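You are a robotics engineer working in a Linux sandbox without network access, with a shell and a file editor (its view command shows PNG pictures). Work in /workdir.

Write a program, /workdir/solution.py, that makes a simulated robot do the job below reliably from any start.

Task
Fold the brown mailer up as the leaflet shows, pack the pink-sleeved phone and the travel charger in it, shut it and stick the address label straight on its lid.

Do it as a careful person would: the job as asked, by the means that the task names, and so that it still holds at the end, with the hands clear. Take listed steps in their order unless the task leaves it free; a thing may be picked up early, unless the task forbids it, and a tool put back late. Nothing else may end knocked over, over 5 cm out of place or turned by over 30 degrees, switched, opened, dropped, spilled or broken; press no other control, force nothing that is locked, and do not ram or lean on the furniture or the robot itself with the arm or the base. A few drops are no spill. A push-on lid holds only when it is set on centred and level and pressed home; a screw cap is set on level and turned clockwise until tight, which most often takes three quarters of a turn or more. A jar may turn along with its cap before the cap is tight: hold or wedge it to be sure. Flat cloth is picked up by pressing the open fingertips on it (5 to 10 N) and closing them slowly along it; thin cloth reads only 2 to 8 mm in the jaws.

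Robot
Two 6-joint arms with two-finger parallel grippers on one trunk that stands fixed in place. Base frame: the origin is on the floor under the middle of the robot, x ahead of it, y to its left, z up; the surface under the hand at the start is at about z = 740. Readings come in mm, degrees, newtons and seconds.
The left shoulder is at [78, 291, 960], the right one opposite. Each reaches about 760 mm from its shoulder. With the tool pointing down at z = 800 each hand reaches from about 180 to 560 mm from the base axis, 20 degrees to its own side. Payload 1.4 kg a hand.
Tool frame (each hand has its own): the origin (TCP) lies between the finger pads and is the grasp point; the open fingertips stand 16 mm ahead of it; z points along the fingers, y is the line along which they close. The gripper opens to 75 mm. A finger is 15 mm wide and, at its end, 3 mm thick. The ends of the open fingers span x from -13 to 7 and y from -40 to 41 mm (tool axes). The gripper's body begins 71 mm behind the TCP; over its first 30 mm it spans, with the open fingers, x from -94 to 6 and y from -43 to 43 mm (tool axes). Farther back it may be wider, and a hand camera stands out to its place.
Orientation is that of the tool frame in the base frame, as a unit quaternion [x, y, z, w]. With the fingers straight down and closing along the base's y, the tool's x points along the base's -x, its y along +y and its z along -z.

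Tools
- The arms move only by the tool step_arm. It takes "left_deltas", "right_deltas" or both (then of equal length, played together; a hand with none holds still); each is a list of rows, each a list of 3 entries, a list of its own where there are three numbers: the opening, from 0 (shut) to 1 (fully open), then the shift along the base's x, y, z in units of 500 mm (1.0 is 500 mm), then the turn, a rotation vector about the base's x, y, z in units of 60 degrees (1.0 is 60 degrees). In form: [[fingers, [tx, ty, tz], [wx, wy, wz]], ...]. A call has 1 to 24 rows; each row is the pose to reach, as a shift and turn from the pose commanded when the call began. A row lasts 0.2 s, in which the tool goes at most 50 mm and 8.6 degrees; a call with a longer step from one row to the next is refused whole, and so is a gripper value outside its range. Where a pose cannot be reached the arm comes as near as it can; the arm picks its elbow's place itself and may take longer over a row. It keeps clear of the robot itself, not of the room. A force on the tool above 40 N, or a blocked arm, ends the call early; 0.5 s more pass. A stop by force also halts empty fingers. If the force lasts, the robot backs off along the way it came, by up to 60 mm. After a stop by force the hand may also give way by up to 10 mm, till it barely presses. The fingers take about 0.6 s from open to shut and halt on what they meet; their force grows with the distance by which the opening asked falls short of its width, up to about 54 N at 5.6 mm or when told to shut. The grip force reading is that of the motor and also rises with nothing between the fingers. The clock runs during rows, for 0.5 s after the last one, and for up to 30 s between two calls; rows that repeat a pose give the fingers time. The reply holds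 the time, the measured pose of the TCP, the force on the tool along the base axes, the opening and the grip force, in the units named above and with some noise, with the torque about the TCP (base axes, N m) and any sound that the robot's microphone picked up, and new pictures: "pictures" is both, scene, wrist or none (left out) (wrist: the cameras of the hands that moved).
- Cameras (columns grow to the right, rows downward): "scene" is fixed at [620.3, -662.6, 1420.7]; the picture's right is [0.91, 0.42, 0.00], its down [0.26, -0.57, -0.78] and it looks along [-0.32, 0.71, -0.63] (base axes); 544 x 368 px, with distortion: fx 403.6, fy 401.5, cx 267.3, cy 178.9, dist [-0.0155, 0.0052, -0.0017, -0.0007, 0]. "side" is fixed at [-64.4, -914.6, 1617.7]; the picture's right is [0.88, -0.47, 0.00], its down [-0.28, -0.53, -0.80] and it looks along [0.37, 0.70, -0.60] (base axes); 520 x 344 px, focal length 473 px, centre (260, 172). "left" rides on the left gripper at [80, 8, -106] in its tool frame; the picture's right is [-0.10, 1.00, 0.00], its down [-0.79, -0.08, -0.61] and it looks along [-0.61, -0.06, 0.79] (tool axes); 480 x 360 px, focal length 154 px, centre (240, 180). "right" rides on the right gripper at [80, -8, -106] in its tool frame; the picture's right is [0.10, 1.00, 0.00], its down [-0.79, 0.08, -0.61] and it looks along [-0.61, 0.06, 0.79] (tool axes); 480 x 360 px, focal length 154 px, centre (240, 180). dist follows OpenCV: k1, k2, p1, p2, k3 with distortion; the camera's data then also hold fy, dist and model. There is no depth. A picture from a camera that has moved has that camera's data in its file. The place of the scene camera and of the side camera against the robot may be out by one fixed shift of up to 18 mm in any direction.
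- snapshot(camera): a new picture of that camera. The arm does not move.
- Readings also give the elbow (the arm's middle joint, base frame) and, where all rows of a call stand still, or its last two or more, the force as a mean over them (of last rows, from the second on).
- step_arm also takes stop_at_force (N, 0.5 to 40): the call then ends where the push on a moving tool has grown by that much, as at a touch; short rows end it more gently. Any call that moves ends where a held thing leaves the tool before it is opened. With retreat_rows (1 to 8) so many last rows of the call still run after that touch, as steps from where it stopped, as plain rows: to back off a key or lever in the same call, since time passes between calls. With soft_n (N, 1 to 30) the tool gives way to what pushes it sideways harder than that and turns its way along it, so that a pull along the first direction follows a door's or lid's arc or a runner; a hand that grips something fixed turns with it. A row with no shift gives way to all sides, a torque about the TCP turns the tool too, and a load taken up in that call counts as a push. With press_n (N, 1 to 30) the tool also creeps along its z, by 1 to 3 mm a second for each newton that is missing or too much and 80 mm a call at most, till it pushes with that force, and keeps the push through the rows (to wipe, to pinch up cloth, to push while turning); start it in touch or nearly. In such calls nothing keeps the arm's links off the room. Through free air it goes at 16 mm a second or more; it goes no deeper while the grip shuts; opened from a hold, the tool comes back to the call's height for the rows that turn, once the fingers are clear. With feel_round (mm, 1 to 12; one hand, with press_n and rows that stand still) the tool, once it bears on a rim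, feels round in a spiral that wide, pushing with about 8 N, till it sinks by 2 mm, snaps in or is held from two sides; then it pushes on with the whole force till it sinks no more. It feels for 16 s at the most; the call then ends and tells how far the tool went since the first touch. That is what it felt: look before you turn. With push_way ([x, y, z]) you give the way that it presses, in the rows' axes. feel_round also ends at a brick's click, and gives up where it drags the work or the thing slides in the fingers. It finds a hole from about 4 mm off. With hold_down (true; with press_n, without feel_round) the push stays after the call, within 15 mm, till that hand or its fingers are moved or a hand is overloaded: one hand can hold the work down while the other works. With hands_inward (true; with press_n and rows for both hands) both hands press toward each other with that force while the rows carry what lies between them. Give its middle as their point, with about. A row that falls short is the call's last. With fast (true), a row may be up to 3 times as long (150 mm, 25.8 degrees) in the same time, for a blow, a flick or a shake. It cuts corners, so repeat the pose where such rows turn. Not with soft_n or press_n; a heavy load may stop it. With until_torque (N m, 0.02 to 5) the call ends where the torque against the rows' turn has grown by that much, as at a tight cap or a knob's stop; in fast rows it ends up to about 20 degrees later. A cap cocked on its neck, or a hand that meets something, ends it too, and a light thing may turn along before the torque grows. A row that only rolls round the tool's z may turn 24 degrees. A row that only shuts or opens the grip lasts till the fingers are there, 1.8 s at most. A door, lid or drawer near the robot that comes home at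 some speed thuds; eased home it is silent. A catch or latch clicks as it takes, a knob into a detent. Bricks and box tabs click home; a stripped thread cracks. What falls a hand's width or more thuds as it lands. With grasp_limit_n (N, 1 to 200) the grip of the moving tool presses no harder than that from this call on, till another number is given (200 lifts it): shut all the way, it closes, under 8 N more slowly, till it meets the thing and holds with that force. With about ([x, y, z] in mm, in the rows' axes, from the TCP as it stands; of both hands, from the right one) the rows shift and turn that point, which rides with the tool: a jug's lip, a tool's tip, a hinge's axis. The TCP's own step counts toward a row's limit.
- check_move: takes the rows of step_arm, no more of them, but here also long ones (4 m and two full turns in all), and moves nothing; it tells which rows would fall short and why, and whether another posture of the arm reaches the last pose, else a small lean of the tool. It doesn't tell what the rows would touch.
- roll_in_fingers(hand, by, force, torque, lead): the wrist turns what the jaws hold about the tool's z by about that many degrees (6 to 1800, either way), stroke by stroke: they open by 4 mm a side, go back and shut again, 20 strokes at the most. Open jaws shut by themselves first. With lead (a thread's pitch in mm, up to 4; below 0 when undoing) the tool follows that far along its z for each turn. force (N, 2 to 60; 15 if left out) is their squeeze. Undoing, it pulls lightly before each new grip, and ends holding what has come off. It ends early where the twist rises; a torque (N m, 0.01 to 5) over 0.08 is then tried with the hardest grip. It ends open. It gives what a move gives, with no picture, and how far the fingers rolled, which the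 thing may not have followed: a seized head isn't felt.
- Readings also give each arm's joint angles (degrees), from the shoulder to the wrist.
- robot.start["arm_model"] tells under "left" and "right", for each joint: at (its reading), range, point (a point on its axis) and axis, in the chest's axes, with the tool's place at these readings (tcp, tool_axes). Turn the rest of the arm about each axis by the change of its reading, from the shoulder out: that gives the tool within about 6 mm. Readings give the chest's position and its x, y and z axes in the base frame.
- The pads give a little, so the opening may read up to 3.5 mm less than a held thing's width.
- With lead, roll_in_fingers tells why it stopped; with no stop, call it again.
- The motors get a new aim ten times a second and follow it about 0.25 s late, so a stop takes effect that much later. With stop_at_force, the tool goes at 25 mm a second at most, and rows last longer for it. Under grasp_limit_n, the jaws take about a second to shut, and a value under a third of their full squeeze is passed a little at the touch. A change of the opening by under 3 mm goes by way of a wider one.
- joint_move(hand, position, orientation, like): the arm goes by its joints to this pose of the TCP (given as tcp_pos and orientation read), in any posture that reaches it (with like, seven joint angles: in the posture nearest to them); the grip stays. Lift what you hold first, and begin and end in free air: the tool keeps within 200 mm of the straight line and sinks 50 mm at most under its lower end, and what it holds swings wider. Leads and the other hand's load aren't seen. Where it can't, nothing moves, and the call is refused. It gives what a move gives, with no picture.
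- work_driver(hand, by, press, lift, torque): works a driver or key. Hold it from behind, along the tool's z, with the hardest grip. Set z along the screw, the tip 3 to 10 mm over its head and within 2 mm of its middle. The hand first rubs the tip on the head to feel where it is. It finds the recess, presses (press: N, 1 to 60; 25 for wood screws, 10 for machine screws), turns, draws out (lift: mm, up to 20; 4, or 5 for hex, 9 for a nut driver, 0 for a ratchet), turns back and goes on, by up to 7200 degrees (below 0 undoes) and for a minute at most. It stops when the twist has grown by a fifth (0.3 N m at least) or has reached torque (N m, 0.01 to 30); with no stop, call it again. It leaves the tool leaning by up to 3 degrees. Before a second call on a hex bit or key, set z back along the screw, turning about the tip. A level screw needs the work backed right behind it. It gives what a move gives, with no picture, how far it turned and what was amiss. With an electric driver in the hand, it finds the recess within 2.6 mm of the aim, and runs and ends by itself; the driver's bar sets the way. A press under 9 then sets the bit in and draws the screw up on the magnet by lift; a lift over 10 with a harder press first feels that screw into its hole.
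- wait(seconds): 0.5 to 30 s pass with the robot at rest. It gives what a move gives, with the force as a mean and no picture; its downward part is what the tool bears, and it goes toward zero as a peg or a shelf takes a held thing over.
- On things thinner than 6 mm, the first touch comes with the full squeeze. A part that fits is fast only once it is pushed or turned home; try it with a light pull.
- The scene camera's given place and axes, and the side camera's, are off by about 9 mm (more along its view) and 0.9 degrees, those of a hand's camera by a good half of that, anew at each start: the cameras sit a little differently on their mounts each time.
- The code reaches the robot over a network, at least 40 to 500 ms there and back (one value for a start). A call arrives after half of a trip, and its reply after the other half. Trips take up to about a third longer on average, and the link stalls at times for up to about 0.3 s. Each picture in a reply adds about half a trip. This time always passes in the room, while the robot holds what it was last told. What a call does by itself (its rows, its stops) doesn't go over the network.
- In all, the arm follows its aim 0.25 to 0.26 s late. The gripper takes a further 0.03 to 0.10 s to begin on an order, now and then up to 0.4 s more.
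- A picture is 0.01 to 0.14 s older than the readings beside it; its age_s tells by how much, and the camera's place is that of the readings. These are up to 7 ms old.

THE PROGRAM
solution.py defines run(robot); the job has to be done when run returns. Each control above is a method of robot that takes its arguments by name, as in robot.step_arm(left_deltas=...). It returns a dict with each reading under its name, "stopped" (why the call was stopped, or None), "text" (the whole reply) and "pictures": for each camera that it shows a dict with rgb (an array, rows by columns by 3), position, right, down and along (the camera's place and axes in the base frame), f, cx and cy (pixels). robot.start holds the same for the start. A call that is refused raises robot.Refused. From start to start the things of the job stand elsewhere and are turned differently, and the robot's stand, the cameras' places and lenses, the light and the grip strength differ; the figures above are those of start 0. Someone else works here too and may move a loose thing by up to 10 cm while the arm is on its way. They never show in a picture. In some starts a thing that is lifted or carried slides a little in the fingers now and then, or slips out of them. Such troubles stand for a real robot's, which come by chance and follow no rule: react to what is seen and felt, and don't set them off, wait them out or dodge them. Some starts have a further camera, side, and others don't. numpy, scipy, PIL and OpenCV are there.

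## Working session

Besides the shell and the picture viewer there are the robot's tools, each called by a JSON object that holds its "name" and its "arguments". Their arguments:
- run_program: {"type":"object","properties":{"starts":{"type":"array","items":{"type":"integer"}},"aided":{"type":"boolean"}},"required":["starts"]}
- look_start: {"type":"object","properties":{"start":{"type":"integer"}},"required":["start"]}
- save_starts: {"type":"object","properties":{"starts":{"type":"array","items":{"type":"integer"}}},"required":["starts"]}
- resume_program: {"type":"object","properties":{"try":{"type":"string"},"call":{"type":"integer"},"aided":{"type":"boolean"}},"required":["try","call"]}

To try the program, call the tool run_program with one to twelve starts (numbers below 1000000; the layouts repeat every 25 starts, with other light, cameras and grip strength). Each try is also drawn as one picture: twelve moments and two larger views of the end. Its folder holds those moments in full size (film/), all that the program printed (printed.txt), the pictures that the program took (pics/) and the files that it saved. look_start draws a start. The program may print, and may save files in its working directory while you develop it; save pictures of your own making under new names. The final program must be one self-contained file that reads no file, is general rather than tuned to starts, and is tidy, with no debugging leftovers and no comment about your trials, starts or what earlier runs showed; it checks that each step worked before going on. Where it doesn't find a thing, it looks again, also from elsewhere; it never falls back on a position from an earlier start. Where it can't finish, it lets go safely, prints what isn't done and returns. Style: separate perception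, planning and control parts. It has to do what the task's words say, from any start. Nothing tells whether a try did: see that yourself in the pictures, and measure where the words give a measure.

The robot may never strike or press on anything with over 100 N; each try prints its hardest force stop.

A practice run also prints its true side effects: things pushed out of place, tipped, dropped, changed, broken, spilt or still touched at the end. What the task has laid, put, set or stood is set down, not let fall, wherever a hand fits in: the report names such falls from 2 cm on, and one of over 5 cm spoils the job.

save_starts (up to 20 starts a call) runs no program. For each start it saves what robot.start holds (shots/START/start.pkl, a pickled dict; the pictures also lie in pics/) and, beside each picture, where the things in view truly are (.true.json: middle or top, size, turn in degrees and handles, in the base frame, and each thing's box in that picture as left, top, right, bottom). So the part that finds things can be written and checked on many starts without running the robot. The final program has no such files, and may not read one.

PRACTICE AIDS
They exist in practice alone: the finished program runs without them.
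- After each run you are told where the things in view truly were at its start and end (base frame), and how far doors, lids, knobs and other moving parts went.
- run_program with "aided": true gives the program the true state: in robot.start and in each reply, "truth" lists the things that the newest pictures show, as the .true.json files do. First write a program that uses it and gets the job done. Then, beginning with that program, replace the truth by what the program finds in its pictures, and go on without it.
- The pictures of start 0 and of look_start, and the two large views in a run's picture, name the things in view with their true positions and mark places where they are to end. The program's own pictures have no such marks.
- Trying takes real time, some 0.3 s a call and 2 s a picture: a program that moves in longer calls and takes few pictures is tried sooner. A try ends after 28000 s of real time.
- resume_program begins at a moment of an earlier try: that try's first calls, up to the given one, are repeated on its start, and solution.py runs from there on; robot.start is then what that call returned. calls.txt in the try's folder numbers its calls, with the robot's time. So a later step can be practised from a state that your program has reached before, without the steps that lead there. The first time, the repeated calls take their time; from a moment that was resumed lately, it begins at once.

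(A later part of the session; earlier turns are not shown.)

```bash
cd /workdir && cat src/55_moves.py
```

```text
# ============================================================================ the moves

class Moves(Bench):
    """The single moves by which the hands work on the things."""

    def hold(self, side, u, v, force=15.0, turns=(0, 10, 25), gap=0):
        """Press the blank down with the shut fingers."""
        self.travel(side, self.at(side, u, v, 90, *turns, gap=gap), self.at(side, u, v, 10, *turns, step=BRISK),
                    self.at(side, u, v, CARD, *turns, step=SLOW, push=(0, 0, -force)))

    def lift_off(self, side, height=90.0):
        hand = self.rig[SIDE_HAND[side]]
        here = hand.pose
        self.rig.move({hand.name: [Stop(here, None, BRISK), Stop(shift(0, 0, height) @ here, None, BRISK)]})

    def shove(self, cage, places):
        """Lead the flat blank through these places between the shut fingertips of both hands."""
        seats = dict(zip(SIDE_HAND, cage))
        places = [places[0]] + [p for a, b in zip(places, places[1:])
                                for p in np.linspace(a, b, int(np.linalg.norm((b - a) * (1, 1, 3.2)) / 8) + 2)[1:]]

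        def stop(side, place, out=0.0, rise=0.0, step=SLOW, push=(0, 0, 0)):
            return Stop(shift(0, 0, rise) @ seat_pose(side, place, seats[side], out), 0, step, push)

        def caging(side, place, before):
            tip, last, other = (seat_pose(s, p, seats[s])[:3, 3] for s, p in ((side, place), (side, before), (-side, place)))
            way = unit(tip - last)
            return stop(side, place, step=30, push=1.5 * unit(other - tip) + (1.2 + 0.6 * max(0, way[0])) * way - (0, 0, 2))

        def both(stops):
            self.rig.move({name: stops(side) for side, name in SIDE_HAND.items()})

        for side in seats:
            self.travel(side, stop(side, places[0], 12, 60, FAST), stop(side, places[0], 12, 7, BRISK))
        self.rig.settle(*HANDS)
        both(lambda side: stop(side, places[0], 12, 0, 3, (0, 0, -2)))
        tell(self, 'down', *HANDS)
        both(lambda side: caging(side, places[0], places[0])._replace(step=3))
        tell(self, 'caged', *HANDS)
        both(lambda side: [caging(side, place, before) for before, place in zip(places, places[1:])])
        self.mailer.place = np.array([*places[-1][:2], wrap(places[-1][2])])
        tell(self, 'slid', *HANDS)
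        for _ in range(2):
            lagging = [hand for hand in self.rig.hands.values() if np.linalg.norm(hand.place - hand.goal[:3, 3]) > 7]
            if lagging:
                self.rig.move({hand.name: Stop(hand.goal, 0, SLOW, hand.push + (hand.force - hand.push) * (0.4, 0.4, 0)) for hand in lagging})
                tell(self, 'more', *HANDS)
        both(lambda side: [stop(side, places[-1], 6), stop(side, places[-1], 8, 50, BRISK)])

    def scoop(self, side, edge, angle, push, lift, turns, finger):
        """Lift a flat flap by pressing a finger's pad against its edge; it stays part of the way up."""
        hand = self.rig[SIDE_HAND[side]]

        def stop(fold, out, rise=0.0, **more):
            return self.at(side, *edge.point(fold, out, -rise), *turns(fold), gap=2 * abs(finger), finger=finger, **more)

        def bearing(fold, share, step):
            return stop(fold, -0.5, -0.5, step=step, push=edge.force(fold, push, lift * share))

        self.travel(side, stop(0, 7, 50), stop(0, 7, 6, step=BRISK))
        self.rig.settle(hand.name)
        self.rig.move({hand.name: stop(0, 7, -0.5, step=3, push=(0, 0, -3))})
        self.rig.move({hand.name: [stop(0, -0.5, -0.5, step=2.5, push=edge.force(0, 3, -2.5)),
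                                   stop(0, -0.5, -0.5, step=4, push=edge.force(0, push, -2.5))]})
        tell(self, 'edge', hand.name)
        self.rig.move({hand.name: [bearing(a, min(1, a / 8), 4) for a in np.linspace(1, angle, 24)]})
        tell(self, 'lifted', hand.name)
        if np.linalg.norm(hand.place - hand.goal[:3, 3]) > 14:
            self.lift_off(side, 30)
            return False
        rest = rest_angle(angle)
        self.rig.move({hand.name: [bearing(a, (a - rest) / (angle - rest), BRISK) for a in sweep(angle, rest)]
                       + [stop(rest, 0, step=BRISK), stop(rest, 15, step=BRISK)]})
        return True

    def crank(self, side, wall, angle):
        """Take a raised ear between the fingers and turn its wall up by it."""
        name, sense = SIDE_HAND[side], 1 if wall == "back" else -1
        ear, lean = (wall + "_ear", 1), 40
        x, first = (-20, -14) if wall == "back" else (30, 14)
        rim, grip = Swing(ear, x, 52, ear), Swing(ear, x, 38, wall, {ear: 90 - lean})
        axis, v = np.array([sind(lean), 0, cosd(lean)]), grip.point(0)[1]

        def stop(point, gap, fold=0, step=SLOW, push=(0, 0, 0)):
            turns = turns_of(rx(sense * fold) @ ry(lean) @ rx(first))
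            return self.at(side, *point, *turns, gap=gap, finger=max(gap, CARD) / 2, step=step, push=push)

        self.rig.move({name: [stop((158, v, 30), 24, step=FAST), stop((155, v, 6), 24, step=BRISK), stop((139, v, 6), 24)]
                       + [stop(rim.point(a) - depth * axis, 24, push=rim.force(a, 0.5, lift))
                          for a, depth, lift in ((22, 11, 0.5), (35, 12, 1.2), (48, 14, 1.2))]})
        tell(self, 'in', name)
        self.rig.move({name: [stop(grip.point(0), 0)] * 2})
        tell(self, 'pinch', name)
        self.rig.move({name: [stop(grip.point(a), 0, a, 8) for a in sweep(0, angle, 6)]})
        tell(self, 'crank', name)
        rest = rest_angle(angle)
        self.rig.move({name: [stop(grip.point(a), 0, a, BRISK) for a in sweep(angle, rest)]
                       + [stop(grip.point(rest), 24, rest, 3), stop(grip.point(rest, 25, 12), 24, rest, 10)]})

    def flatten(self, side, wall, fold):
        """Press back down the ear by which a wall was raised."""
        ear, sense = (wall + "_ear", 1), 1 if wall == "back" else -1
        spot = Swing(ear, -sense * 14, 42, ear, {wall: fold})

        def stop(fold, above, push=0.0, step=BRISK):
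            return self.at(side, *spot.point(fold, 0, -CARD - above), 0, 10, 15, gap=0, step=step, push=(0, 0, -push))

        self.rig.move({SIDE_HAND[side]: [stop(30, 25, step=FAST), stop(26, 0), stop(12, 0, 1.5, SLOW), stop(-3, 0, 3, SLOW),
                                         stop(-3, 0, 3), stop(10, 10), stop(10, 50, step=FAST)]})

    def push_round(self, side, contact, start, end, force, limit, inward=0.0):
        """Push a raised flap on round its crease with the shut fingers, then let it spring back.

        contact(angle) gives the edge that the fingers reach past, by how much, and the hand's turns.
        The force follows what the flap needs, up to the limit. Returns the angle reached.
        """
        hand = self.rig[SIDE_HAND[side]]

        def stop(fold, push=0.0, step=10):
            edge, depth, turns = contact(fold)
            frame, point = edge.frame(fold), edge.behind(fold, turns, depth)
            way, axis = frame[:3, 2], -stance(1, 0, 0, 0, *turns)[:3, 2]
            grip = -inward * max(0, way @ axis) * unit(axis - way * (way @ axis))
            return self.at(side, *point, *turns, gap=0, step=step, push=push * (way + grip))

        grid = np.arange(start - 10, 186.0)
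        track = np.array([stop(a).pose[:3, 3] for a in grid])
        aim = reached = start
        for _ in range(20):
            last, aim = aim, min(end, max(aim, reached + (18 if reached < 100 else 12)))
            self.rig.move({hand.name: [stop(a, force * min(1, (a - start) / (8 + 0.8 * start)))
                                       for a in sweep(last, aim, 7)[1 if aim > last else 0:]]})
            gaps = np.linalg.norm(track - hand.place, axis=1)
            reached = grid[gaps.argmin()]
            lag = (hand.goal[:3, 3] - hand.place) @ unit(stop(aim, 1).push)
            tell(self, 'round %.0f/%.0f ff %.1f lag %.0f' % (reached, aim, force, lag), hand.name)
            if gaps.min() > 22 or lag < -22:
                raise Trouble("the finger left its way round the crease")
            if reached >= end - 3 or (force >= limit and (aim - reached > 6 or aim == last)):
                break
            force = min(limit, force * (1 + np.clip((aim - reached) / 40, -0.2, 0.4 if reached > 130 else 0.2)))
        rest = rest_angle(reached)
        self.rig.move({hand.name: [stop(a, force * max(0, (a - rest) / (reached - rest)) ** 2, BRISK)
                                   for a in sweep(reached, rest - 8)]})
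        return reached

    def tip_up(self, side, wall, angle, rest):
        """Start the flat front or back wall on its way by one of its ears."""
        ear = (wall + "_ear", 1)
        edge = Swing(ear, 24 if wall == "front" else -24, 52, ear)
        if self.mailer.folds[ear[0], side] < 12 and not any(
                self.scoop(side, edge, 36, 7, 1.3, lambda a: (0, 5, 8), 22) for _ in range(3)):
            raise Trouble(f"the ear of the {wall} wall slips off the finger")
        self.crank(side, wall, angle)
        self.flatten(side, wall, rest)
        self.mailer.folds.update({wall: rest, (ear[0], side): 0})

    def raise_front(self, side):
        """Fold the front wall so far over that it springs back upright, while the other hand holds the base."""
        name, folds = SIDE_HAND[side], self.mailer.folds
        edge, turns = Swing("front", -48, WALL, "front"), (90, 35, -25)

        def behind(fold, depth, clear=0.0, step=8, push=0.0):
            return self.at(side, *edge.behind(fold, turns, depth, clear), *turns, gap=0, step=step, push=(0, push, 0))

        self.hold(-side, 70, 25, 25, (90, 35, -5))
        if folds["front"] < 9:
            self.tip_up(side, "front", 42, 15)
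        self.travel(side, self.at(side, 48, -135, 60, *turns, gap=0))
        if folds["front"] < 22:
            u, v, z = edge.behind(13, turns, 10)
            self.rig.move({name: [self.at(side, u, v - 10, z, *turns, step=BRISK), behind(13, 10, 0, SLOW, 2)]})
            self.push_round(side, lambda a: (edge, 10, turns), 13, 52, 4.3, 5, 1.5)
            folds["front"] = 24
        start = folds["front"] - 2
        self.rig.move({name: [behind(start, 10, 8), behind(start, 18, 6), behind(start, 18)]})
        self.push_round(side, lambda a: (edge, np.interp(a, (70, 110), (18, 8)), turns), start, 158, 5, 16, 1.0)
        folds.update({"front": 85, ("front_ear", -1): -20, ("front_ear", 1): -20})
        self.lift_off(side)
        self.park(side)
        self.lift_off(-side)

    def raise_back(self, side):
        """Fold the back wall, first by the edge of a wing and then by its own, till it springs back upright."""
        name, folds = SIDE_HAND[side], self.mailer.folds
        wing, wing_turns = Swing(("wing", 1), -78, 48, "back"), (0, 10, 55)
        wall, wall_turns = Swing("back", 78, 47, "back"), (0, -12, 55)
        holding = False
        if folds["back"] < 30:
            self.hold(-side, 50, 10, 25, (90, 35, 0))
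            holding = True
        if folds["back"] < 12:
            self.tip_up(side, "back", 60, 24)
        if folds["back"] < 55:
            u, v, z = wing.behind(max(14, folds["back"] - 10), wing_turns, 14, 4)
            self.travel(side, self.at(side, 175, v - 30, z + 30, *wing_turns, gap=0),
                        self.at(side, 155, v, z, *wing_turns, step=BRISK), self.at(side, u, v, z, *wing_turns, step=10))
        if holding:
            self.push_round(side, lambda a: (wing, 14, wing_turns), 14, 80, 2.2, 3)
            folds["back"] = 40
            self.lift_off(-side)
        self.hold(-side, 150, 20, 28, (0, 10, 25))
        if folds["back"] < 55:
            self.push_round(side, lambda a: (wing, 14, wing_turns), folds["back"] - 6, 130, 1.8, 3)
            self.rig.move({name: self.at(side, *wing.behind(55, wing_turns, -10), *wing_turns, step=BRISK)})
            folds["back"] = 66
        u, v, z = wall.behind(55, wall_turns, 0)
        self.travel(side, self.at(side, 140, v + 15, z + 25, *wall_turns, gap=0, step=BRISK), self.at(side, u, v, z, *wall_turns, step=10))
        self.push_round(side, lambda a: (wall, 0, wall_turns), 60, 156, 4.5, 16)
        self.rig.move({name: self.at(side, 150, 95, 90, *wall_turns, step=BRISK)})
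        folds.update({"back": 85, ("back_ear", -1): -7, ("back_ear", 1): -7})
        self.park(side)
        self.lift_off(-side)

    def carry(self, side, place):
        """Take the raised front wall between the fingers and slide the mailer to a new place."""
        name, grip = SIDE_HAND[side], Swing("front", -45, WALL - 12, "front")
        fold = self.mailer.folds["front"]
        u, v, z = grip.point(fold, 0, -CARD / 2)

        def stop(rise, gap, step):
            return self.at(side, u, v, z + rise, 90, 15, 0, gap=gap, step=step)

        self.travel(side, stop(45, 30, FAST), stop(0, 30, BRISK))
        self.rig.move({name: [stop(0, 0, SLOW)] * 2})
        tell(self, 'pinch', name)
        start, stops = self.mailer.place.copy(), []
        for share in np.linspace(0, 1, 6)[1:]:
            self.mailer.place[:] = start + share * (np.array(place) - start)
            stops.append(stop(0, 0, 10))
        self.rig.move({name: stops})
        self.rig.move({name: [stop(0, 30, SLOW)] * 3 + [stop(50, 30, BRISK)]})

    def fold_ear(self, side, wall, angle=168):
        """Push an ear round with the shut fingers, so far that it springs back to a right angle."""
        ear, folds = (wall + "_ear", 1), {wall: 89}
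        start = self.mailer.folds[ear[0], side]
        edge, depth = (Swing(ear, 46, 39, ear, folds), 20) if wall == "front" else (Swing(ear, -42, 42, ear, folds), 18)

        def stop(fold, push=0.0, step=10, depth=depth, clear=0.0):
            turns = (90, np.interp(fold, (60, 120), (25, 33)), 0) if wall == "front" else (-30, 45, np.interp(fold, (60, 120), (48, 25)))
            return self.at(side, *edge.behind(fold, turns, depth, clear), *turns, gap=0, step=step,
                           push=edge.force(fold, 0, push))

        name = SIDE_HAND[side]
        self.clamp(-side, wall)
        self.travel(side, stop(start - 14, 0, FAST, -50, 3), stop(start - 14, 0, BRISK, clear=3))
        tell(self, 'behind', name)
        self.rig.move({name: [stop(a, 1.4) for a in sweep(start, angle)]})
        tell(self, 'ear', name)
        rest = rest_angle(angle)
        self.rig.move({name: [stop(a, 0, BRISK) for a in sweep(angle, rest - 10, 15)] + [raised(stop(rest - 10, 0, FAST), 45)]})
        self.mailer.folds[ear[0], side] = rest
        self.park(side)
        self.let_go(-side, 34 if wall == "front" else 60)

    def clamp(self, side, wall, force=8.0):
        """Hold the front wall, or the back wall with the lid above it, upright and press the mailer down."""
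        name = SIDE_HAND[side]
        grip, lean, gap = ((Swing("front", -72, WALL - 11, wall), 38, 34) if wall == "front"
                           else (Swing("tuck", 68, TUCK - 14, wall), 52, OPEN))

        def stop(fold, rise, gap, step, push=0.0):
            return raised(self.at(side, *grip.point(fold, 0, -CARD / 2), 90, lean, 0, gap=gap, step=step,
                                  push=(0, 0, -push)), rise)

        fold = self.mailer.folds[wall]
        self.travel(side, backed(stop(fold, 10, gap, FAST), 40), stop(fold, 0, gap, BRISK))
        self.rig.move({name: [stop(89, 0, 12, SLOW)] + [stop(89, 0, 0, SLOW)] * 2})
        self.rig.move({name: stop(89, 0, 0, SLOW, force)})
        tell(self, 'clamped', name)

    def let_go(self, side, gap=50, rise=0.0):
        hand = self.rig[SIDE_HAND[side]]
        here = Stop(hand.pose, None, BRISK)
        self.rig.move({hand.name: [here] + [here._replace(gap=gap)] * 3 + [raised(here, rise) if rise else backed(here, 40)]})

    def roll_side(self, side):
        """Raise a side flap, roll its inner panel over the ears and squeeze till its tabs are in the slots."""
        name, pitch, roll, x = SIDE_HAND[side], 28, 30, 25
        self.hold(-side, 48, -22, 25, (90, 24, -3))
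        edge = Swing(("inner", 1), 3, INNER, ("outer", 1))
        if self.mailer.folds["outer", side] < 10 and not any(
                self.scoop(side, edge, 46, 4, 1.3, lambda a: (0, 12 + a / 4, 8), 22) for _ in range(3)):
            raise Trouble("the side flap slips off the finger")
        edge = Swing(("inner", 1), x, INNER + 2.5, ("outer", 1))
        turns = (0, pitch, roll)

        def under(fold, push=0.0, step=10, depth=None, clear=0.0):
            gap, depth = np.interp(fold, (25, 80), (0, OPEN)), depth or np.interp(fold, (20, 80), (20, 24))
            return self.at(side, *edge.behind(fold, turns, depth, clear), *turns, gap=gap, finger=-gap / 2, step=step,
                           push=edge.force(fold, push * np.interp(fold, (20, 70), (0.8, 0)), push))

        def over(total, push, inward=0.0):
            spot = Swing(("inner", 1), x, np.interp(total, (90, 120), (38, 45)), ("outer", 1), side_folds(total))
            return self.at(side, *spot.point(90, 0, 1), 0, np.interp(total, (90, 185), (pitch, 24)), roll, gap=OPEN, finger=-OPEN / 2 - 1.5, step=8,
                           push=spot.force(90, 0, push) - (inward, 0, 0))

        def astride(total, rise=0.0, squeeze=0.0, push=(0, 0, 0), step=6):
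            u, v, z = Swing(("inner", 1), x, 45, ("outer", 1), side_folds(total)).point(90)
            roll = np.interp(total, (185, 225, 255), (30, 0, -3))
            gap = (HALF_U + 2 - u) / cosd(roll) + max(0, -sind(roll)) * (WALL - z) + np.interp(total, (185, 225), (8, 0))
            gap = min(gap, OPEN)
            return self.at(side, u, v, z + rise, 0, np.interp(total, (185, 215), (24, 18)), roll, gap=gap - squeeze, finger=-gap / 2, step=step, push=push)

        rest = rest_angle(40)
        self.rig.move({name: [raised(under(rest - 3, 0, FAST, -5, 12), 5), under(rest - 3, 0, BRISK, clear=8), under(rest - 3)]})
        self.rig.move({name: [under(a, 1.3 * min(1, (a - rest) / 12)) for a in sweep(rest, 84, 8)]})
        tell(self, 'up', name)
        self.rig.move({name: [over(t, 1.5, 0.2) for t in (95, 110, 125)]})
        tell(self, 'over', name)
        self.rig.move({name: [over(t, 1.6, 0.4) for t in (140, 155, 170, 185)]})
        tell(self, 'level', name)
        self.rig.move({name: [astride(t, push=(-0.5, 0, -f)) for t, f in ((195, 1.8), (205, 1.6), (215, 1.4), (225, 1.2))]})
        tell(self, 'astride', name)
        self.rig.move({name: [astride(t, push=(-0.5, 0, -f)) for t, f in ((235, 0.8), (245, 0.3), (252, 0))]})
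        tell(self, 'near', name)

        def pinch(gap, force, step=SLOW):
            return self.at(side, EAR_U, -23, 23, 0, 19, -1, gap=gap, step=step, push=(0, 0, -force))

        self.rig.move({name: [pinch(14, -1, 8)] + [pinch(4, -1)] * 2})
        self.rig.move({name: [pinch(7, 16, BRISK)] + [pinch(gap, 16) for gap in np.linspace(7, 11, 18)]})
        tell(self, 'eased', name)
        self.let_go(side, 26, 70)
        self.mailer.folds.update({(crease, side): 90 for crease in ("outer", "top", "inner")})
        self.park(side)
        self.lift_off(-side)
        self.park(-side)

    def press_home(self, side):
        """Press on the top of a side wall, so that its tabs go all the way into their slots."""
        hand = self.rig[SIDE_HAND[side]]

        def stop(above, force=0.0, step=SLOW):
            return self.at(side, HALF_U - 2, -8, WALL + CARD + above, 90, 5, -5, gap=0, step=step, push=(0, 0, -force))

        self.travel(side, stop(35, 0, FAST), stop(9, 0, BRISK))
        self.rig.settle(hand.name)
        self.rig.move({hand.name: stop(0, 5, 4)})
        tell(self, 'p5', hand.name)
        if hand.place[2] > hand.goal[2, 3] - 4:
            self.rig.move({hand.name: [stop(0, 18, 10)] * 2})
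            tell(self, 'p18', hand.name)
        self.rig.move({hand.name: [stop(0, 0, BRISK), stop(45, 0, BRISK)]})

    def fold_wing(self, side, angle=168):
        """Push a wing round with the shut fingers, so far that it springs back to a right angle."""
        name, wing = SIDE_HAND[side], ("wing", 1)
        spot = Swing(wing, -66, 38, wing, {"back": 89})

        def stop(fold, push=0.0, step=10, out=0.0, clear=0.0):
            heading = np.interp(fold, (0, 50, 165), (92, 88, 20))
            flank = FINGER * abs(cosd(fold + heading - 90))
            return self.at(side, *spot.point(fold, out, flank + clear), heading, 60, 0, gap=0, step=step,
                           push=spot.force(fold, 0, push))

        self.clamp(-side, "back", 5)
        self.travel(side, stop(0, 0, FAST, 40, 12), stop(0, 0, BRISK, 0, 12), stop(0, 0, BRISK))
        tell(self, 'behind', name)
        for lo, hi in ((0, 40), (40, 90), (90, 140), (140, angle)):
            self.rig.move({name: [stop(a, 2.8 * min(1, a / 10)) for a in sweep(lo, hi)]})
            tell(self, 'wing%d' % hi, name)
        rest = rest_angle(angle)
        self.rig.move({name: [stop(a, 2.8 * max(0, (a - rest) / (angle - rest)), BRISK) for a in sweep(angle, rest - 10, 15)]
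                       + [stop(rest - 10, 0, FAST, 0, 35)]})
        self.mailer.folds["wing", side] = rest
        self.park(side)
        self.let_go(-side, 60)

    def crank_tuck(self, side, angle=78):
        """Take the tuck flap between the fingers and turn it forward."""
        name = SIDE_HAND[side]
        self.clamp(side, "back", 5)

        def stop(fold):
            grip = Swing("tuck", 68, TUCK - 14, "tuck", {"back": np.interp(fold, (0, 20), (89, 86))})
            turns = turns_of(rx(fold - np.interp(fold, (0, 20), (0, 3))) @ rz(90) @ rx(52))
            return self.at(side, *grip.point(fold, 0, -CARD / 2), *turns, gap=0, step=10, push=(0, 0, -1))

        self.rig.move({name: [stop(a) for a in sweep(0, angle)]})
        tell(self, 'tuck', name)
        self.mailer.folds.update(back=86, lid=0, tuck=angle)

    def shut_lid(self, side):
        """Take the tuck flap over from the other hand, lead it inside the front wall and press the lid shut.

        This side's fingertip bears on the flap; the other hand joins in on the lid.
        """
        name, other = SIDE_HAND[side], SIDE_HAND[-side]
        first = self.mailer.folds["tuck"]

        def back(lid):
            return np.interp(lid, (0, 16), (86, 90))

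        def on_tuck(lid, tuck, share, lid_share=None, clear=0.0, step=8):
            spot = Swing("tuck", 18, TUCK_SPOT, "tuck", {"back": back(lid), "lid": lid})
            slope = back(lid) + lid + tuck - 180
            lean = np.interp(slope, (-14, 75), (5, 55))
            turns = turns_of(rx(lean) @ rz(90) @ rx(np.interp(lean, (0, 55), (20, 10))))
            force = tuck_force(lid, tuck, lid_share or 0, share) * (0, lid_share is not None, 1)
            return self.at(side, *spot.point(tuck, 0, clear + 1), *turns, gap=0, step=step, push=spot.frame(tuck)[:3, :3] @ force)

        def on_lid(lid, push, clear=0.0, step=8):
            spot = Swing("lid", 4, 38, "lid", {"back": back(lid)})
            return self.at(-side, *spot.point(lid, 0, 2.5 + clear), 90, 22, 0, gap=0, step=step, push=spot.force(lid, 0, push))

        self.travel(side, on_tuck(0, first, 0, clear=28, step=FAST), on_tuck(0, first, 0, clear=5, step=BRISK))
        self.rig.settle(name)
        self.rig.move({name: on_tuck(0, first, 0.65, 0.35, step=SLOW)})
        tell(self, 'on', name)
        self.let_go(-side, 28)
        self.rig.move({name: [on_tuck(lid, tuck, 1, 1) for lid, tuck in ((3, 84), (7, 90), (16, 96), (26, 98), (36, 99), (44, 100))]})
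        tell(self, 'half', name)
        self.mailer.folds.update(back=90, lid=44, tuck=100)
        self.travel(-side, on_lid(44, 0, 35, FAST), on_lid(44, 0, 5, BRISK), on_lid(44, 2.5, 0, SLOW))
        tell(self, 'both', name, other)
        self.rig.move({name: [on_tuck(46, 108, 1), on_tuck(48, 115, 1)], other: [on_lid(46, 4.5), on_lid(48, 6)]})
        tell(self, 'bent', name, other)
        for lids in ((52, 56), (60, 63), (66, 68)):
            self.rig.move({name: [on_tuck(lid, 113, 0.8) for lid in lids], other: [on_lid(lid, 5.5) for lid in lids]})
            tell(self, 'in%d' % lids[1], name, other)
        self.rig.move({name: [on_tuck(68, 100, 0), backed(on_tuck(68, 100, 0, step=BRISK), 35)]})
        tell(self, 'off', name, other, pic=name)
        self.rig.move({other: [on_lid(lid, 8) for lid in sweep(68, 88)]})
        tell(self, 'down', other)
        self.rig.move({other: [on_lid(92, 14)] * 2})
        tell(self, 'home', other)
        self.rig.move({other: [on_lid(90, 0, 0, BRISK), on_lid(90, 0, 40, BRISK)]})
        self.mailer.folds.update(lid=90, tuck=90)

    def pick(self, thing, grasp):
        """Take the phone or the charger with the left hand and lift it a little."""
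        hand = self.rig["left"]

        def stop(rise, gap=None, step=BRISK):
            return Stop(shift(0, 0, rise) @ thing.pose @ grasp, gap, step)

        self.rig.move({hand.name: stop(24, OPEN)})
        self.rig.settle(hand.name)
        self.rig.move({hand.name: [stop(0, None, SLOW)] + [stop(0, 0)] * 3})
        tell(self, 'grip', 'left')
        self.rig.move({hand.name: stop(30)}, carrying=True)
        if abs(hand.gap - thing.kind.size[1]) > 6:
            raise Trouble(f"the {thing.kind.name} is not in the fingers")

    def put(self, thing, grasp, height):
        """Bring the held thing over from this height and set it down."""
        hand = self.rig["left"]

        def stop(rise, step, force=0.0):
            return Stop(shift(0, 0, rise) @ thing.pose @ grasp, None, step, (0, 0, -force))

        self.rig.move({hand.name: raised(Stop(hand.goal, None, BRISK), max(0, TABLE_Z + height - hand.goal[2, 3]))}, carrying=True)
        self.travel(-1, stop(height - thing.foot - grasp[2, 3], 25), carrying=True)
        self.rig.settle(hand.name)
        self.rig.move({hand.name: stop(10, 8)}, carrying=True)
        tell(self, 'low', 'left')
        self.rig.move({hand.name: stop(0, 3, 2)}, carrying=True)
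        tell(self, 'set', 'left')
        here = Stop(hand.pose, None, SLOW)
        self.rig.move({hand.name: [here] + [here._replace(gap=thing.kind.size[1] + 6)] * 3
                       + [raised(here, 25), raised(here._replace(step=BRISK), max(50, height - thing.foot))]})

    def peel_label(self, label, turns):
        """Pinch the label's free end, from below and above, and draw it off the feeder."""
        def stop(v, z, gap, step=2):
            return Stop(label.pose @ label_stance(v, z, gap, *turns), gap, step)

        self.rig.move({"right": stop(-41, -9, 50, BRISK)})
        self.rig.settle("right")
        self.rig.move({"right": [stop(-34, -11, 50), stop(-29, -8, 50), stop(-26, -2, 50), stop(-23, 4, 50), stop(-20, 9, 40)]})
        self.rig.move({"right": [stop(-20, 9, gap, SLOW) for gap in (32, 24, 16, 8, 0, 0)]})
        tell(self, 'shut', 'right')
        self.rig.move({"right": [stop(-20, 25, 0, 4), stop(-12, 50, 0, 4), stop(0, 85, 0, SLOW)]})

    def lay_label(self, turns, u=LABEL_U, v=0.0):
        """Let the label's far end touch the lid, roll the rest down, pin it with the other hand and slide out."""
        lean, free = 52, 62

        def stop(along, z, gap=0, step=3):
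            return Stop(self.mailer.pose @ shift(u, v, LID_TOP) @ label_stance(along, z, gap, lean, *turns), gap, step)

        def pin(z, step, force=0.0):
            return self.at(-1, -LABEL_U, 26, LID_TOP + z, 90, 25, 0, gap=0, step=step, push=(0, 0, -force))

        self.travel(1, stop(-10, 74, 0, 20), stop(40 - free * sind(lean), free * cosd(lean) + 6, 0, SLOW))
        self.rig.settle("right")
        self.rig.move({"right": [stop(40 - free * cosd(a), free * sind(a)) for a in (38, 30, 22, 14, 9)] + [stop(-20, 6)]})
        tell(self, 'laid', 'right')
        self.travel(-1, pin(30, FAST), pin(5, BRISK), pin(0, SLOW, 5))
        self.rig.move({"right": [stop(-20, 6, gap, SLOW) for gap in (5, 10, 16, 22)]})
        self.rig.move({"right": [stop(-48, 6, 22), stop(-70, 30, 22, 10)]})
        self.park(1)

    def wipe_label(self, u, v):
        """Stroke the label down with the shut fingers, lane by lane, from its middle toward its ends."""
        def stop(lane, along, rise=0.0, force=0.0, step=8):
            return self.at(-1, -u - lane, v + along, LID_TOP + rise, 90, 22, 0, gap=0, step=step, push=(0, 0, -force))

        stops = []
        for lane in (0, -22, 22):
            stops += [stop(lane, 34, 8), stop(lane, 34, 0, 4, SLOW), stop(lane, -34, 0, 4), stop(lane, -34, 8)]
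        self.rig.move({"left": stops + [stop(22, -34, 50, 0, BRISK)]})

    def swing_box(self, angle):
        """Turn the shut mailer to the left by pushing on the right end of its front."""
        def stop(turned, clear=0.0, z=32.0, step=SLOW, force=0.0):
            frame = self.mailer.pose @ shift(-25, 0, 0) @ rz(turned) @ shift(25, 0, 0)
            return Stop(frame @ stance(1, 85, -HALF_V - 7 - clear, z, 60, 14), 0, step, frame[:3, 1] * force)

        self.travel(1, stop(0, 12, 100, FAST), stop(0, 12, step=BRISK))
        self.rig.move({"right": [stop(a, force=3) for a in sweep(0, angle, 5)] + [stop(angle, 12), stop(angle, 12, 100, BRISK)]})
        self.mailer.place = np.array([*apply(self.mailer.pose @ shift(-25, 0, 0) @ rz(angle), (25, 0, 0))[:2], self.mailer.place[2] + angle])
```

```bash
cd /workdir && cat src/00_head.py src/10_model.py src/30_arm.py
```

```text
"""Fold a roll-end mailer, pack a phone and a charger in it, shut it and label it.

Parts: geometry, models of the things, perception, arm control, planning, the job's steps.
Units are mm and degrees. Poses are 4x4 matrices. The mailer's own frame has its origin on the
table under the middle of the base, u toward its right side wall, v toward the lid, z up.
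"""
import re
from collections import namedtuple
from contextlib import suppress
from itertools import chain

import cv2
import numpy as np
from scipy.optimize import least_squares
from scipy.spatial.transform import Rotation

# ============================================================================ geometry

TABLE_Z = 740.0
STAND_FRONT = 175.0         # the robot's own stand reaches this far ahead
HANDS = ("left", "right")
SIDE_HAND = {-1: "left", 1: "right"}


def sind(a):
    return np.sin(np.radians(a))


def cosd(a):
    return np.cos(np.radians(a))


def wrap(angle, period=360.0):
    return (angle + period / 2) % period - period / 2


def unit(v):
    v = np.asarray(v, float)
    return v / np.maximum(np.linalg.norm(v, axis=-1, keepdims=True), 1e-12)


def turn(vector):
    """Pose that turns by a rotation vector."""
    pose = np.eye(4)
    pose[:3, :3] = cv2.Rodrigues(np.radians(np.asarray(vector, float)))[0]
    return pose


def turn_of(pose):
    return np.degrees(cv2.Rodrigues(np.ascontiguousarray(pose[:3, :3]))[0][:, 0])


def rx(a):
    return turn((a, 0, 0))


def ry(a):
    return turn((0, a, 0))


def rz(a):
    return turn((0, 0, a))


def shift(x, y, z):
    pose = np.eye(4)
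    pose[:3, 3] = x, y, z
    return pose


def inv(pose):
    out = np.eye(4)
    out[:3, :3] = pose[:3, :3].T
    out[:3, 3] = -pose[:3, :3].T @ pose[:3, 3]
    return out


def apply(pose, points):
    return np.asarray(points, float) @ pose[:3, :3].T + pose[:3, 3]


def on_table(x, y, yaw):
    return shift(x, y, TABLE_Z) @ rz(yaw)


def yaw_of(pose):
    return np.degrees(np.arctan2(pose[1, 0], pose[0, 0]))


def rectangle(length, width, x=0.0, y=0.0):
    return np.array([(-1, -1, 0), (1, -1, 0), (1, 1, 0), (-1, 1, 0)]) * (length / 2, width / 2, 0) + (x, y, 0)


def nudge(error, about):
    """Pose change made of a shift error[:3] and a turn error[3:] about a point."""
    return shift(*(about + error[:3])) @ turn(error[3:]) @ shift(*-about)


# ============================================================================ models of the things

CARD = 3.0
HALF_U, HALF_V = 98.2, 56.5
WALL, WALL_TOP, INNER = 58.1, 6.8, 56.5
EAR_U, WING_U = 94.8, 87.0
LID, TUCK = 109.6, 53.0
LID_TOP = 61.5              # height of the shut mailer
LABEL_U = 20.0              # the leaflet shows the label this far right of the lid's middle


class Panel:
    """One panel. In its frame x runs along its crease, y away from it, z out of its inner face."""

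    def __init__(self, parent, origin, direction, outline, holes=()):
        self.parent = parent
        self.mount = shift(*origin, 0) @ rz(direction)
        outline = np.array(outline, float)
        if cv2.contourArea(outline.astype(np.float32), True) < 0:
            outline = outline[::-1]
        self.outline = np.c_[outline, np.zeros(len(outline))]
        self.hull = cv2.convexHull(outline.astype(np.float32))[:, 0].astype(float)
        self.holes = [np.c_[h, np.zeros(len(h))] for h in holes]
        points, normals = [], []
        for ring in [self.outline] + self.holes:
            for a, b in zip(ring, np.roll(ring, -1, axis=0)):
                count = int(np.linalg.norm(b - a) / 5)
                for k in range(count):
                    points.append(a + (b - a) * (k + 1) / (count + 1))
                    normals.append(unit((b[1] - a[1], a[0] - b[0], 0)))
        self.points, self.normals = np.array(points), np.array(normals)

    def covers(self, points):
        edges, rays = np.roll(self.hull, -1, axis=0) - self.hull, points[:, None, :2] - self.hull
        return (edges[:, 0] * rays[..., 1] > edges[:, 1] * rays[..., 0]).all(1)


def mirrored(half):
    return list(half) + [(-x, y) for x, y in half[::-1]]


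def build_panels():
    ear = [(3, 0), (4, 49), (7, 52), (39, 52), (54, 28), (56, 0)]
    wing = [(3.5, 0), (8, 12), (17, 24), (31, 36), (50, 48), (86, 48), (103.5, 0)]
    inner = [(55, 0), (51, INNER), (41, INNER), (39, INNER + 2.5), (21, INNER + 2.5), (19, INNER)]
    notch = [(11, WALL), (9.5, WALL - 5.5), (5.5, WALL - 9.5), (0.1, WALL - 11)]
    tuck = [(82, 0), (82, 33), (79.3, 43), (72, 50.3), (62, TUCK)]
    slots = [[(u - 2.3, v - 12), (u - 2.3, v + 12), (u + 2.3, v + 12), (u + 2.3, v - 12)]
             for u in (-91.4, 91.4) for v in (-30, 30)]
    panels = {
        "base": Panel(None, (0, 0), 0, mirrored([(HALF_U, -HALF_V), (HALF_U, HALF_V)]), slots),
        "front": Panel("base", (0, -HALF_V), 180, mirrored([(EAR_U, 0), (EAR_U, WALL)] + notch)),
        "back": Panel("base", (0, HALF_V), 0, mirrored([(EAR_U, 0), (EAR_U, WALL)])),
        "lid": Panel("back", (0, WALL), 0, mirrored([(WING_U, 0), (WING_U, LID)])),
        "tuck": Panel("lid", (0, LID), 0, mirrored(tuck)),
    }
    for side in (-1, 1):
        def flap(parent, along, reach, outline):
            return Panel(parent, (along * reach, 0), -90 * along, [(-along * x, y) for x, y in outline])
        panels["front_ear", side] = flap("front", -side, EAR_U, ear)
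        panels["back_ear", side] = flap("back", side, EAR_U, ear)
        panels["wing", side] = flap("lid", side, WING_U, wing)
        panels["outer", side] = Panel("base", (side * HALF_U, 0), -90 * side, mirrored([(58, 0), (58, WALL)]))
        panels["top", side] = Panel(("outer", side), (0, WALL), 0, mirrored([(55, 0), (55, WALL_TOP)]))
        panels["inner", side] = Panel(("top", side), (0, WALL_TOP), 0, mirrored(inner))
    return panels


PANELS = build_panels()


class Mailer:
    """Where the mailer lies (x, y, yaw) and how far each crease is folded."""

    def __init__(self, place, folds=None):
        self.place = np.array(place, float)
        self.folds = {name: 0.0 for name in PANELS if name != "base"}
        self.folds.update(folds or {})

    def copy(self, folds=None):
        return Mailer(self.place, {**self.folds, **(folds or {})})

    @property
    def pose(self):
        return on_table(*self.place)

    def frames(self, base=None):
        """Pose of each panel, with the mailer's own frame at `base`."""
        frames = {"base": (self.pose if base is None else base) @ shift(0, 0, CARD / 2)}
        for name, angle in self.folds.items():
            frames[name] = frames[PANELS[name].parent] @ PANELS[name].mount @ rx(angle)
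        return frames

    def outlines(self, base=None):
        return [apply(frame, PANELS[name].outline) for name, frame in self.frames(base).items()]


FLAT_BLANK = Mailer((0, 0, 0)).outlines(np.eye(4))

Kind = namedtuple("Kind", "name size foot colour")
PHONE = Kind("phone", (132, 57, 17), 0, "pink")
CHARGER = Kind("charger", (56, 38, 19), 0, "white")
LABEL = Kind("label", (60, 80, 0), 75, "white")
FEEDER_SIZE, FEEDER_BEHIND = (120, 118, 75), 43.0       # its middle lies this far behind the label's


class Thing:
    """A box-shaped thing that lies level at (x, y, yaw), with its underside `foot` above the table."""

    def __init__(self, kind, place, foot=None):
        self.kind, self.place, self.folds = kind, np.array(place, float), {}
        self.foot = kind.foot if foot is None else foot

    def copy(self):
        return Thing(self.kind, self.place, self.foot)

    @property
    def pose(self):
        return on_table(*self.place) @ shift(0, 0, self.foot)

    def frames(self):
        return {"body": self.pose}

    def outline(self, margin=0.0):
        return apply(self.pose, rectangle(self.kind.size[0] + 2 * margin, self.kind.size[1] + 2 * margin))




# ============================================================================ arm control

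JOINTS = [0, 1, 3, 4, 5, 6]                                     # the third reading is a fixed joint
COMPLIANCE = np.array([0.72, 0.72, 0.72, 5.4, 5.4, 5.4])        # motor control, degrees per N m
FLEX = np.array([0.05, 0.05, 0.05, 0.75, 0.75, 0.75])           # beyond the motor, degrees per N m
SAG = np.array([0.0, 0.13, 0.05, 0.9, 0.85, 0.0])               # the same under the gripper's own weight
FRICTION = np.array([0.18, 0.45, 0.42, 0.28, 0.3, 0.3])         # degrees by which a joint trails
TIP = shift(4.5, 0, 17.5)                                       # between the fingertips, in the tool frame
OPEN = 75.0
FAST, BRISK, SLOW = 40.0, 15.0, 5.0                             # mm per row

Stop = namedtuple("Stop", "pose gap step push", defaults=(None, FAST, (0, 0, 0)))
Stop.__doc__ = "A fingertip pose to reach, the opening, the pace, and the force (N) to exert there."


class Trouble(Exception):
    """A step did not go as planned."""


def raised(stop, height):
    return stop._replace(pose=shift(0, 0, height) @ stop.pose)


def backed(stop, distance):
    """The stop moved back along the fingers."""
    return stop._replace(pose=stop.pose @ shift(0, 0, -distance))


def blend(a, b, share):
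    pose = turn(share * turn_of(b @ inv(a))) @ a
    pose[:3, 3] = a[:3, 3] + share * (b[:3, 3] - a[:3, 3])
    return pose


def difference(a, b):
    """Shift and turn that lead from pose b to pose a."""
    return np.concatenate([a[:3, 3] - b[:3, 3], turn_of(a @ inv(b))])


class Arm:
    """Kinematics of one arm, both as its motors read them and as calibrated."""

    SLACK = np.array([3.0] * 6 + [20, 20, 6, 0.4, 1.2, 1.5] + [5, 5, 6, 0.5, 0.4, 0.4])

    def __init__(self, hand, start):
        model = start["arm_model"][hand]
        chest = shift(*start["chest position"])
        chest[:3, :3] = Rotation.from_matrix(np.transpose(start["chest axes"])).as_matrix()
        self.hand = hand
        self.zero = np.array(model["at"])[JOINTS]
        self.limits = np.array(model["range"])[JOINTS].T
        self.points = apply(chest, np.array(model["point"])[JOINTS])
        self.axes = unit(np.array(model["axis"])[JOINTS]) @ chest[:3, :3].T
        self.tool = shift(*model["tcp"])
        self.tool[:3, :3] = Rotation.from_matrix(np.transpose(model["tool_axes"])).as_matrix()
        self.tool = chest @ self.tool
        self.set_errors(np.zeros(18))

    def set_errors(self, errors):
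        """Joint offsets, the error of the arm's foot and that of the camera's mount."""
        self.errors = errors
        self.foot = nudge(errors[6:12], self.points[0])
        self.mount = nudge(errors[12:], np.zeros(3))

    def chain(self, q):
        """Tool pose as read, with each joint's place and axis."""
        pose, points, axes = np.eye(4), np.empty((6, 3)), np.empty((6, 3))
        for k in range(6):
            points[k], axes[k] = pose[:3, :3] @ self.points[k] + pose[:3, 3], pose[:3, :3] @ self.axes[k]
            step = turn(self.axes[k] * (q[k] - self.zero[k]))
            step[:3, 3] = self.points[k] - step[:3, :3] @ self.points[k]
            pose = pose @ step
        return pose @ self.tool, points, axes

    def levers(self, q):
        """Joint torques (N m) per newton on the fingertip, one row for each joint."""
        pose, points, axes = self.chain(q)
        return np.cross(axes, (pose @ TIP)[:3, 3] - points) / 1000

    def tip(self, q, load=0.0):
        """True fingertip pose at these motor angles, with `load` as outer torques on the joints."""
        pose, points, axes = self.chain(q)
        weight = np.cross(axes, apply(pose, (0, 0, -80)) - points)[:, 2] * -0.008
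        return self.foot @ self.chain(q + self.errors[:6] + SAG * weight + FLEX * load)[0] @ TIP

    def camera(self, q, read, load=0.0):
        """True pose of the hand's camera, given its pose as read."""
        return self.tip(q, load) @ inv(self.chain(q)[0] @ TIP) @ read @ self.mount

    def solve(self, goal, q, forward=None):
        """Motor angles near q that give this fingertip pose, and how far they miss it."""
        forward = forward or self.tip
        for _ in range(25):
            miss = difference(goal, forward(q))
            if np.abs(miss).max() < 0.05:
                break
            pose, points, axes = self.chain(q)
            slope = np.vstack([np.radians(np.cross(axes, (pose @ TIP)[:3, 3] - points)).T, axes.T])
            change = np.linalg.solve(slope.T @ slope + 0.002 * np.eye(6), slope.T @ miss)
            q = np.clip(q + change * min(1, 30 / np.abs(change).max()), *self.limits)
        return q, np.abs(miss).max()

    def reach(self, goal, q):
        """Like solve, but with the wrist free to turn the other way round."""
        seeds = [q] + [np.r_[q[:3], 30, 90, roll] for roll in (-90, 0, 90)]
        for seed in seeds:
            found, miss = self.solve(goal, seed)
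            if miss < 1:
                break
        return found, miss

    def calibrate(self, sightings, fingertips):
        """Fit the errors to camera poses found in pictures and to the fingertips seen in them.

        A sighting is (motor angles, camera pose as read, view with the pose found, its covariance).
        """
        q, read, view, _ = sightings[0]
        nominal = inv(self.chain(q)[0]) @ read
        floor = np.diag([0.6 ** 2] * 3 + [0.2 ** 2] * 3)
        weights = [np.linalg.cholesky(np.linalg.inv(cover + floor)).T for *_, cover in sightings]

        def misses(errors):
            self.set_errors(errors)
            out = []
            for (q, read, view, _), weight in zip(sightings, weights):
                change = view.pose @ inv(self.camera(q, read))
                out.append(weight @ np.concatenate([apply(change, view.pivot) - view.pivot, turn_of(change)]))
            return np.array(out)

        def residuals(errors):
            seen = misses(errors).ravel()
            tips = (view.project(SEEN_FINGERTIPS, nominal @ self.mount) - fingertips) / 0.5
            return np.concatenate([seen, tips.ravel(), errors / self.SLACK])

        errors = self.errors
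        for loss in ("soft_l1", "cauchy"):
            errors = least_squares(residuals, errors, loss=loss, f_scale=2.0, x_scale=self.SLACK, ftol=1e-4).x
        return np.sqrt(np.mean(misses(errors) ** 2, axis=1))


class Hand:
    """What one arm was told and what it reads."""

    def __init__(self, name, start):
        self.name, self.arm = name, Arm(name, start)
        self.read(start)
        self.opening = self.gap
        self.forget_aim()

    def read(self, reply):
        pose = shift(*reply[f"{self.name}_tcp_pos"])
        pose[:3, :3] = Rotation.from_quat(reply[f"{self.name}_orientation"]).as_matrix()
        q = np.array(reply[f"{self.name}_joint angles"])[JOINTS]
        self.q = self.arm.solve(pose @ TIP, q, lambda a: self.arm.chain(a)[0] @ TIP)[0]
        self.gap = reply[f"{self.name}_finger_gap"]

    def forget_aim(self):
        """Take the motors' aim to be where they stand, which is only roughly so."""
        self.aim, self.plan, self.lead, self.trim = self.q.copy(), self.q.copy(), np.zeros(6), np.zeros(6)
        self.goal, self.push, self.astray = self.arm.tip(self.q), np.zeros(3), True

    @property
    def load(self):
        """Outer torques on the joints."""
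        return (self.q - self.aim + FRICTION * self.lead + self.trim) / COMPLIANCE

    @property
    def pose(self):
        return self.arm.tip(self.q, self.load)

    @property
    def place(self):
        return self.pose[:3, 3]

    @property
    def force(self):
        """Force that the fingertip exerts, from how far the joints trail their aim."""
        weight = COMPLIANCE / FRICTION
        return -np.linalg.lstsq(self.arm.levers(self.q) * weight[:, None], self.load * weight, rcond=None)[0]

    def rows(self, stops):
        """Aims and openings, row by row, that lead through these stops."""
        rows, goal, push, plan, lead, opening = [], self.goal, self.push, self.plan, self.lead, self.opening
        if any(stop.step >= FAST for stop in stops):
            self.trim = np.zeros(6)
        for stop in stops:
            way = difference(stop.pose, goal)
            travel = np.linalg.norm(way[:3]) + 4 * np.linalg.norm(stop.push - push)
            count = int(max(1, np.ceil(travel / stop.step), np.ceil(np.linalg.norm(way[3:]) / 7)))
            for share in np.arange(1, count + 1) / count:
                force = push + share * (stop.push - push)
                torque = self.arm.levers(plan) @ force
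                q, miss = self.arm.solve(blend(goal, stop.pose, share), plan, lambda a: self.arm.tip(a, -torque))
                if miss > 3:
                    raise Trouble(f"the {self.name} hand cannot reach {np.round(stop.pose[:3, 3])}")
                lead, plan = np.clip(lead + (q - plan) / 0.1, -1, 1), q
                aim = np.clip(q + FRICTION * lead + self.trim + COMPLIANCE * torque, *self.arm.limits)
                gap = opening if stop.gap is None else opening + share * (stop.gap - opening)
                rows += self.bridge(rows[-1][0] if rows else self.aim, aim, gap)
            goal, push, opening = stop.pose, np.array(stop.push, float), rows[-1][1]
        return rows, (goal, push, plan, lead)

    def bridge(self, last, aim, gap, stride=48.0):
        """Rows that lead from one aim to the next in steps that the robot accepts."""
        leap = difference(self.arm.chain(aim)[0], self.arm.chain(last)[0])
        parts = int(max(np.linalg.norm(leap[:3]) / stride, np.linalg.norm(leap[3:]) / 8.3)) + 1
        return [(last + (aim - last) * (k + 1) / parts, gap) for k in range(parts)]

    def resume(self, rows):
        """Rows that take up these again after a halt, which put the motors' aim where they stand."""
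        self.aim, self.astray = self.q.copy(), True
        return self.bridge(self.aim, *rows[0], stride=20) + rows[1:]

    def deltas(self, rows):
        start = self.arm.chain(self.aim)[0]
        ways = [difference(self.arm.chain(aim)[0], start) for aim, _ in rows]
        return [[float(np.clip(gap / OPEN, 0, 1)), (way[:3] / 500).tolist(), (way[3:] / 60).tolist()]
                for way, (_, gap) in zip(ways, rows)]


class Rig:
    """Both hands and the cameras."""

    def __init__(self, robot):
        self.robot = robot
        self.hands = {name: Hand(name, robot.start) for name in HANDS}
        self.heard = ""

    def __getitem__(self, name):
        return self.hands[name]

    def _take(self, reply):
        for hand in self.hands.values():
            hand.read(reply)
        self.heard += reply["text"]
        return reply

    def move(self, paths, carrying=False):
        """Lead each hand named in `paths` through its stop or list of stops."""
        plans = {name: self[name].rows([s] if isinstance(s, Stop) else s) for name, s in paths.items()}
        tracks = {name: rows for name, (rows, _) in plans.items()}
        while tracks:
            tracks = self._play(tracks, carrying)
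        for name, (_, end) in plans.items():
            hand = self[name]
            hand.goal, hand.push, hand.plan, hand.lead = end

    def _play(self, tracks, carrying):
        """Run as many rows as one call takes and return the rest.

        Both arms halt when something leaves the fingers. That is trouble only while carrying.
        """
        count = min(24, max(map(len, tracks.values())))
        part = {name: (rows + rows[-1:] * count)[:count] for name, rows in tracks.items()}
        try:
            reply = self._take(self.robot.step_arm(**{f"{name}_deltas": self[name].deltas(rows) for name, rows in part.items()}))
        except self.robot.Refused as refusal:
            raise Trouble(f"a move was refused: {refusal}") from refusal
        for name, rows in part.items():
            self[name].aim, self[name].opening = rows[-1]
        lost = re.search(r"row (\d+).*held thing left", reply["text"])
        if lost and not carrying:
            rest = {name: rows[int(lost.group(1)):] or rows[-1:] for name, rows in tracks.items()}
            return {name: hand.resume(rest.get(name, [(hand.aim, hand.opening)])) for name, hand in self.hands.items()}
        if reply["stopped"] or "short" in reply["text"] or "reach" in reply["text"]:
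            for name in HANDS if reply["stopped"] else part:
                self[name].forget_aim()
            raise Trouble(reply["stopped"] or "a hand fell short of its goal")
        return {name: rows[count:] for name, rows in tracks.items() if rows[count:]}

    def anchor(self, name):
        """In free air: give the motors an aim that is known exactly."""
        hand = self[name]
        pose = hand.arm.chain(hand.q)[0]
        with suppress(self.robot.Refused):
            reply = self.robot.joint_move(hand=name, position=pose[:3, 3].tolist(),
                                          orientation=Rotation.from_matrix(pose[:3, :3]).as_quat().tolist())
            hand.forget_aim()
            hand.astray = False
            self._take(reply)

    def settle(self, *names, within=1.2):
        """In free air: make up for what the joints' friction left undone."""
        for _ in range(3):
            off = [self[name] for name in names if np.linalg.norm(self[name].place - self[name].goal[:3, 3]) > within]
            for hand in off:
                short = hand.plan - hand.q
                onward = (hand.aim - hand.q) * np.sign(short) > 0.6 * FRICTION
                needed = np.abs(short) > 0.06
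                hand.trim = np.where(needed, np.where(onward, hand.trim + short, 0), hand.trim)
                hand.lead = np.where(needed & ~onward, np.sign(short), hand.lead)
            if off:
                self.move({hand.name: Stop(hand.goal, step=SLOW) for hand in off})

    def look(self, name):
        """A new picture of one camera, or None if the robot has no such camera."""
        try:
            picture = self.robot.snapshot(camera=name)["pictures"][name]
        except self.robot.Refused:
            return None
        view = View(name, picture)
        if name in HANDS:
            hand = self[name]
            view.read, view.q = view.pose, hand.q
            view.pose = hand.arm.camera(hand.q, view.read, hand.load)
            view.pivot, view.slack = hand.place, np.array([1.2] * 3 + [0.3] * 3)
        return view
```

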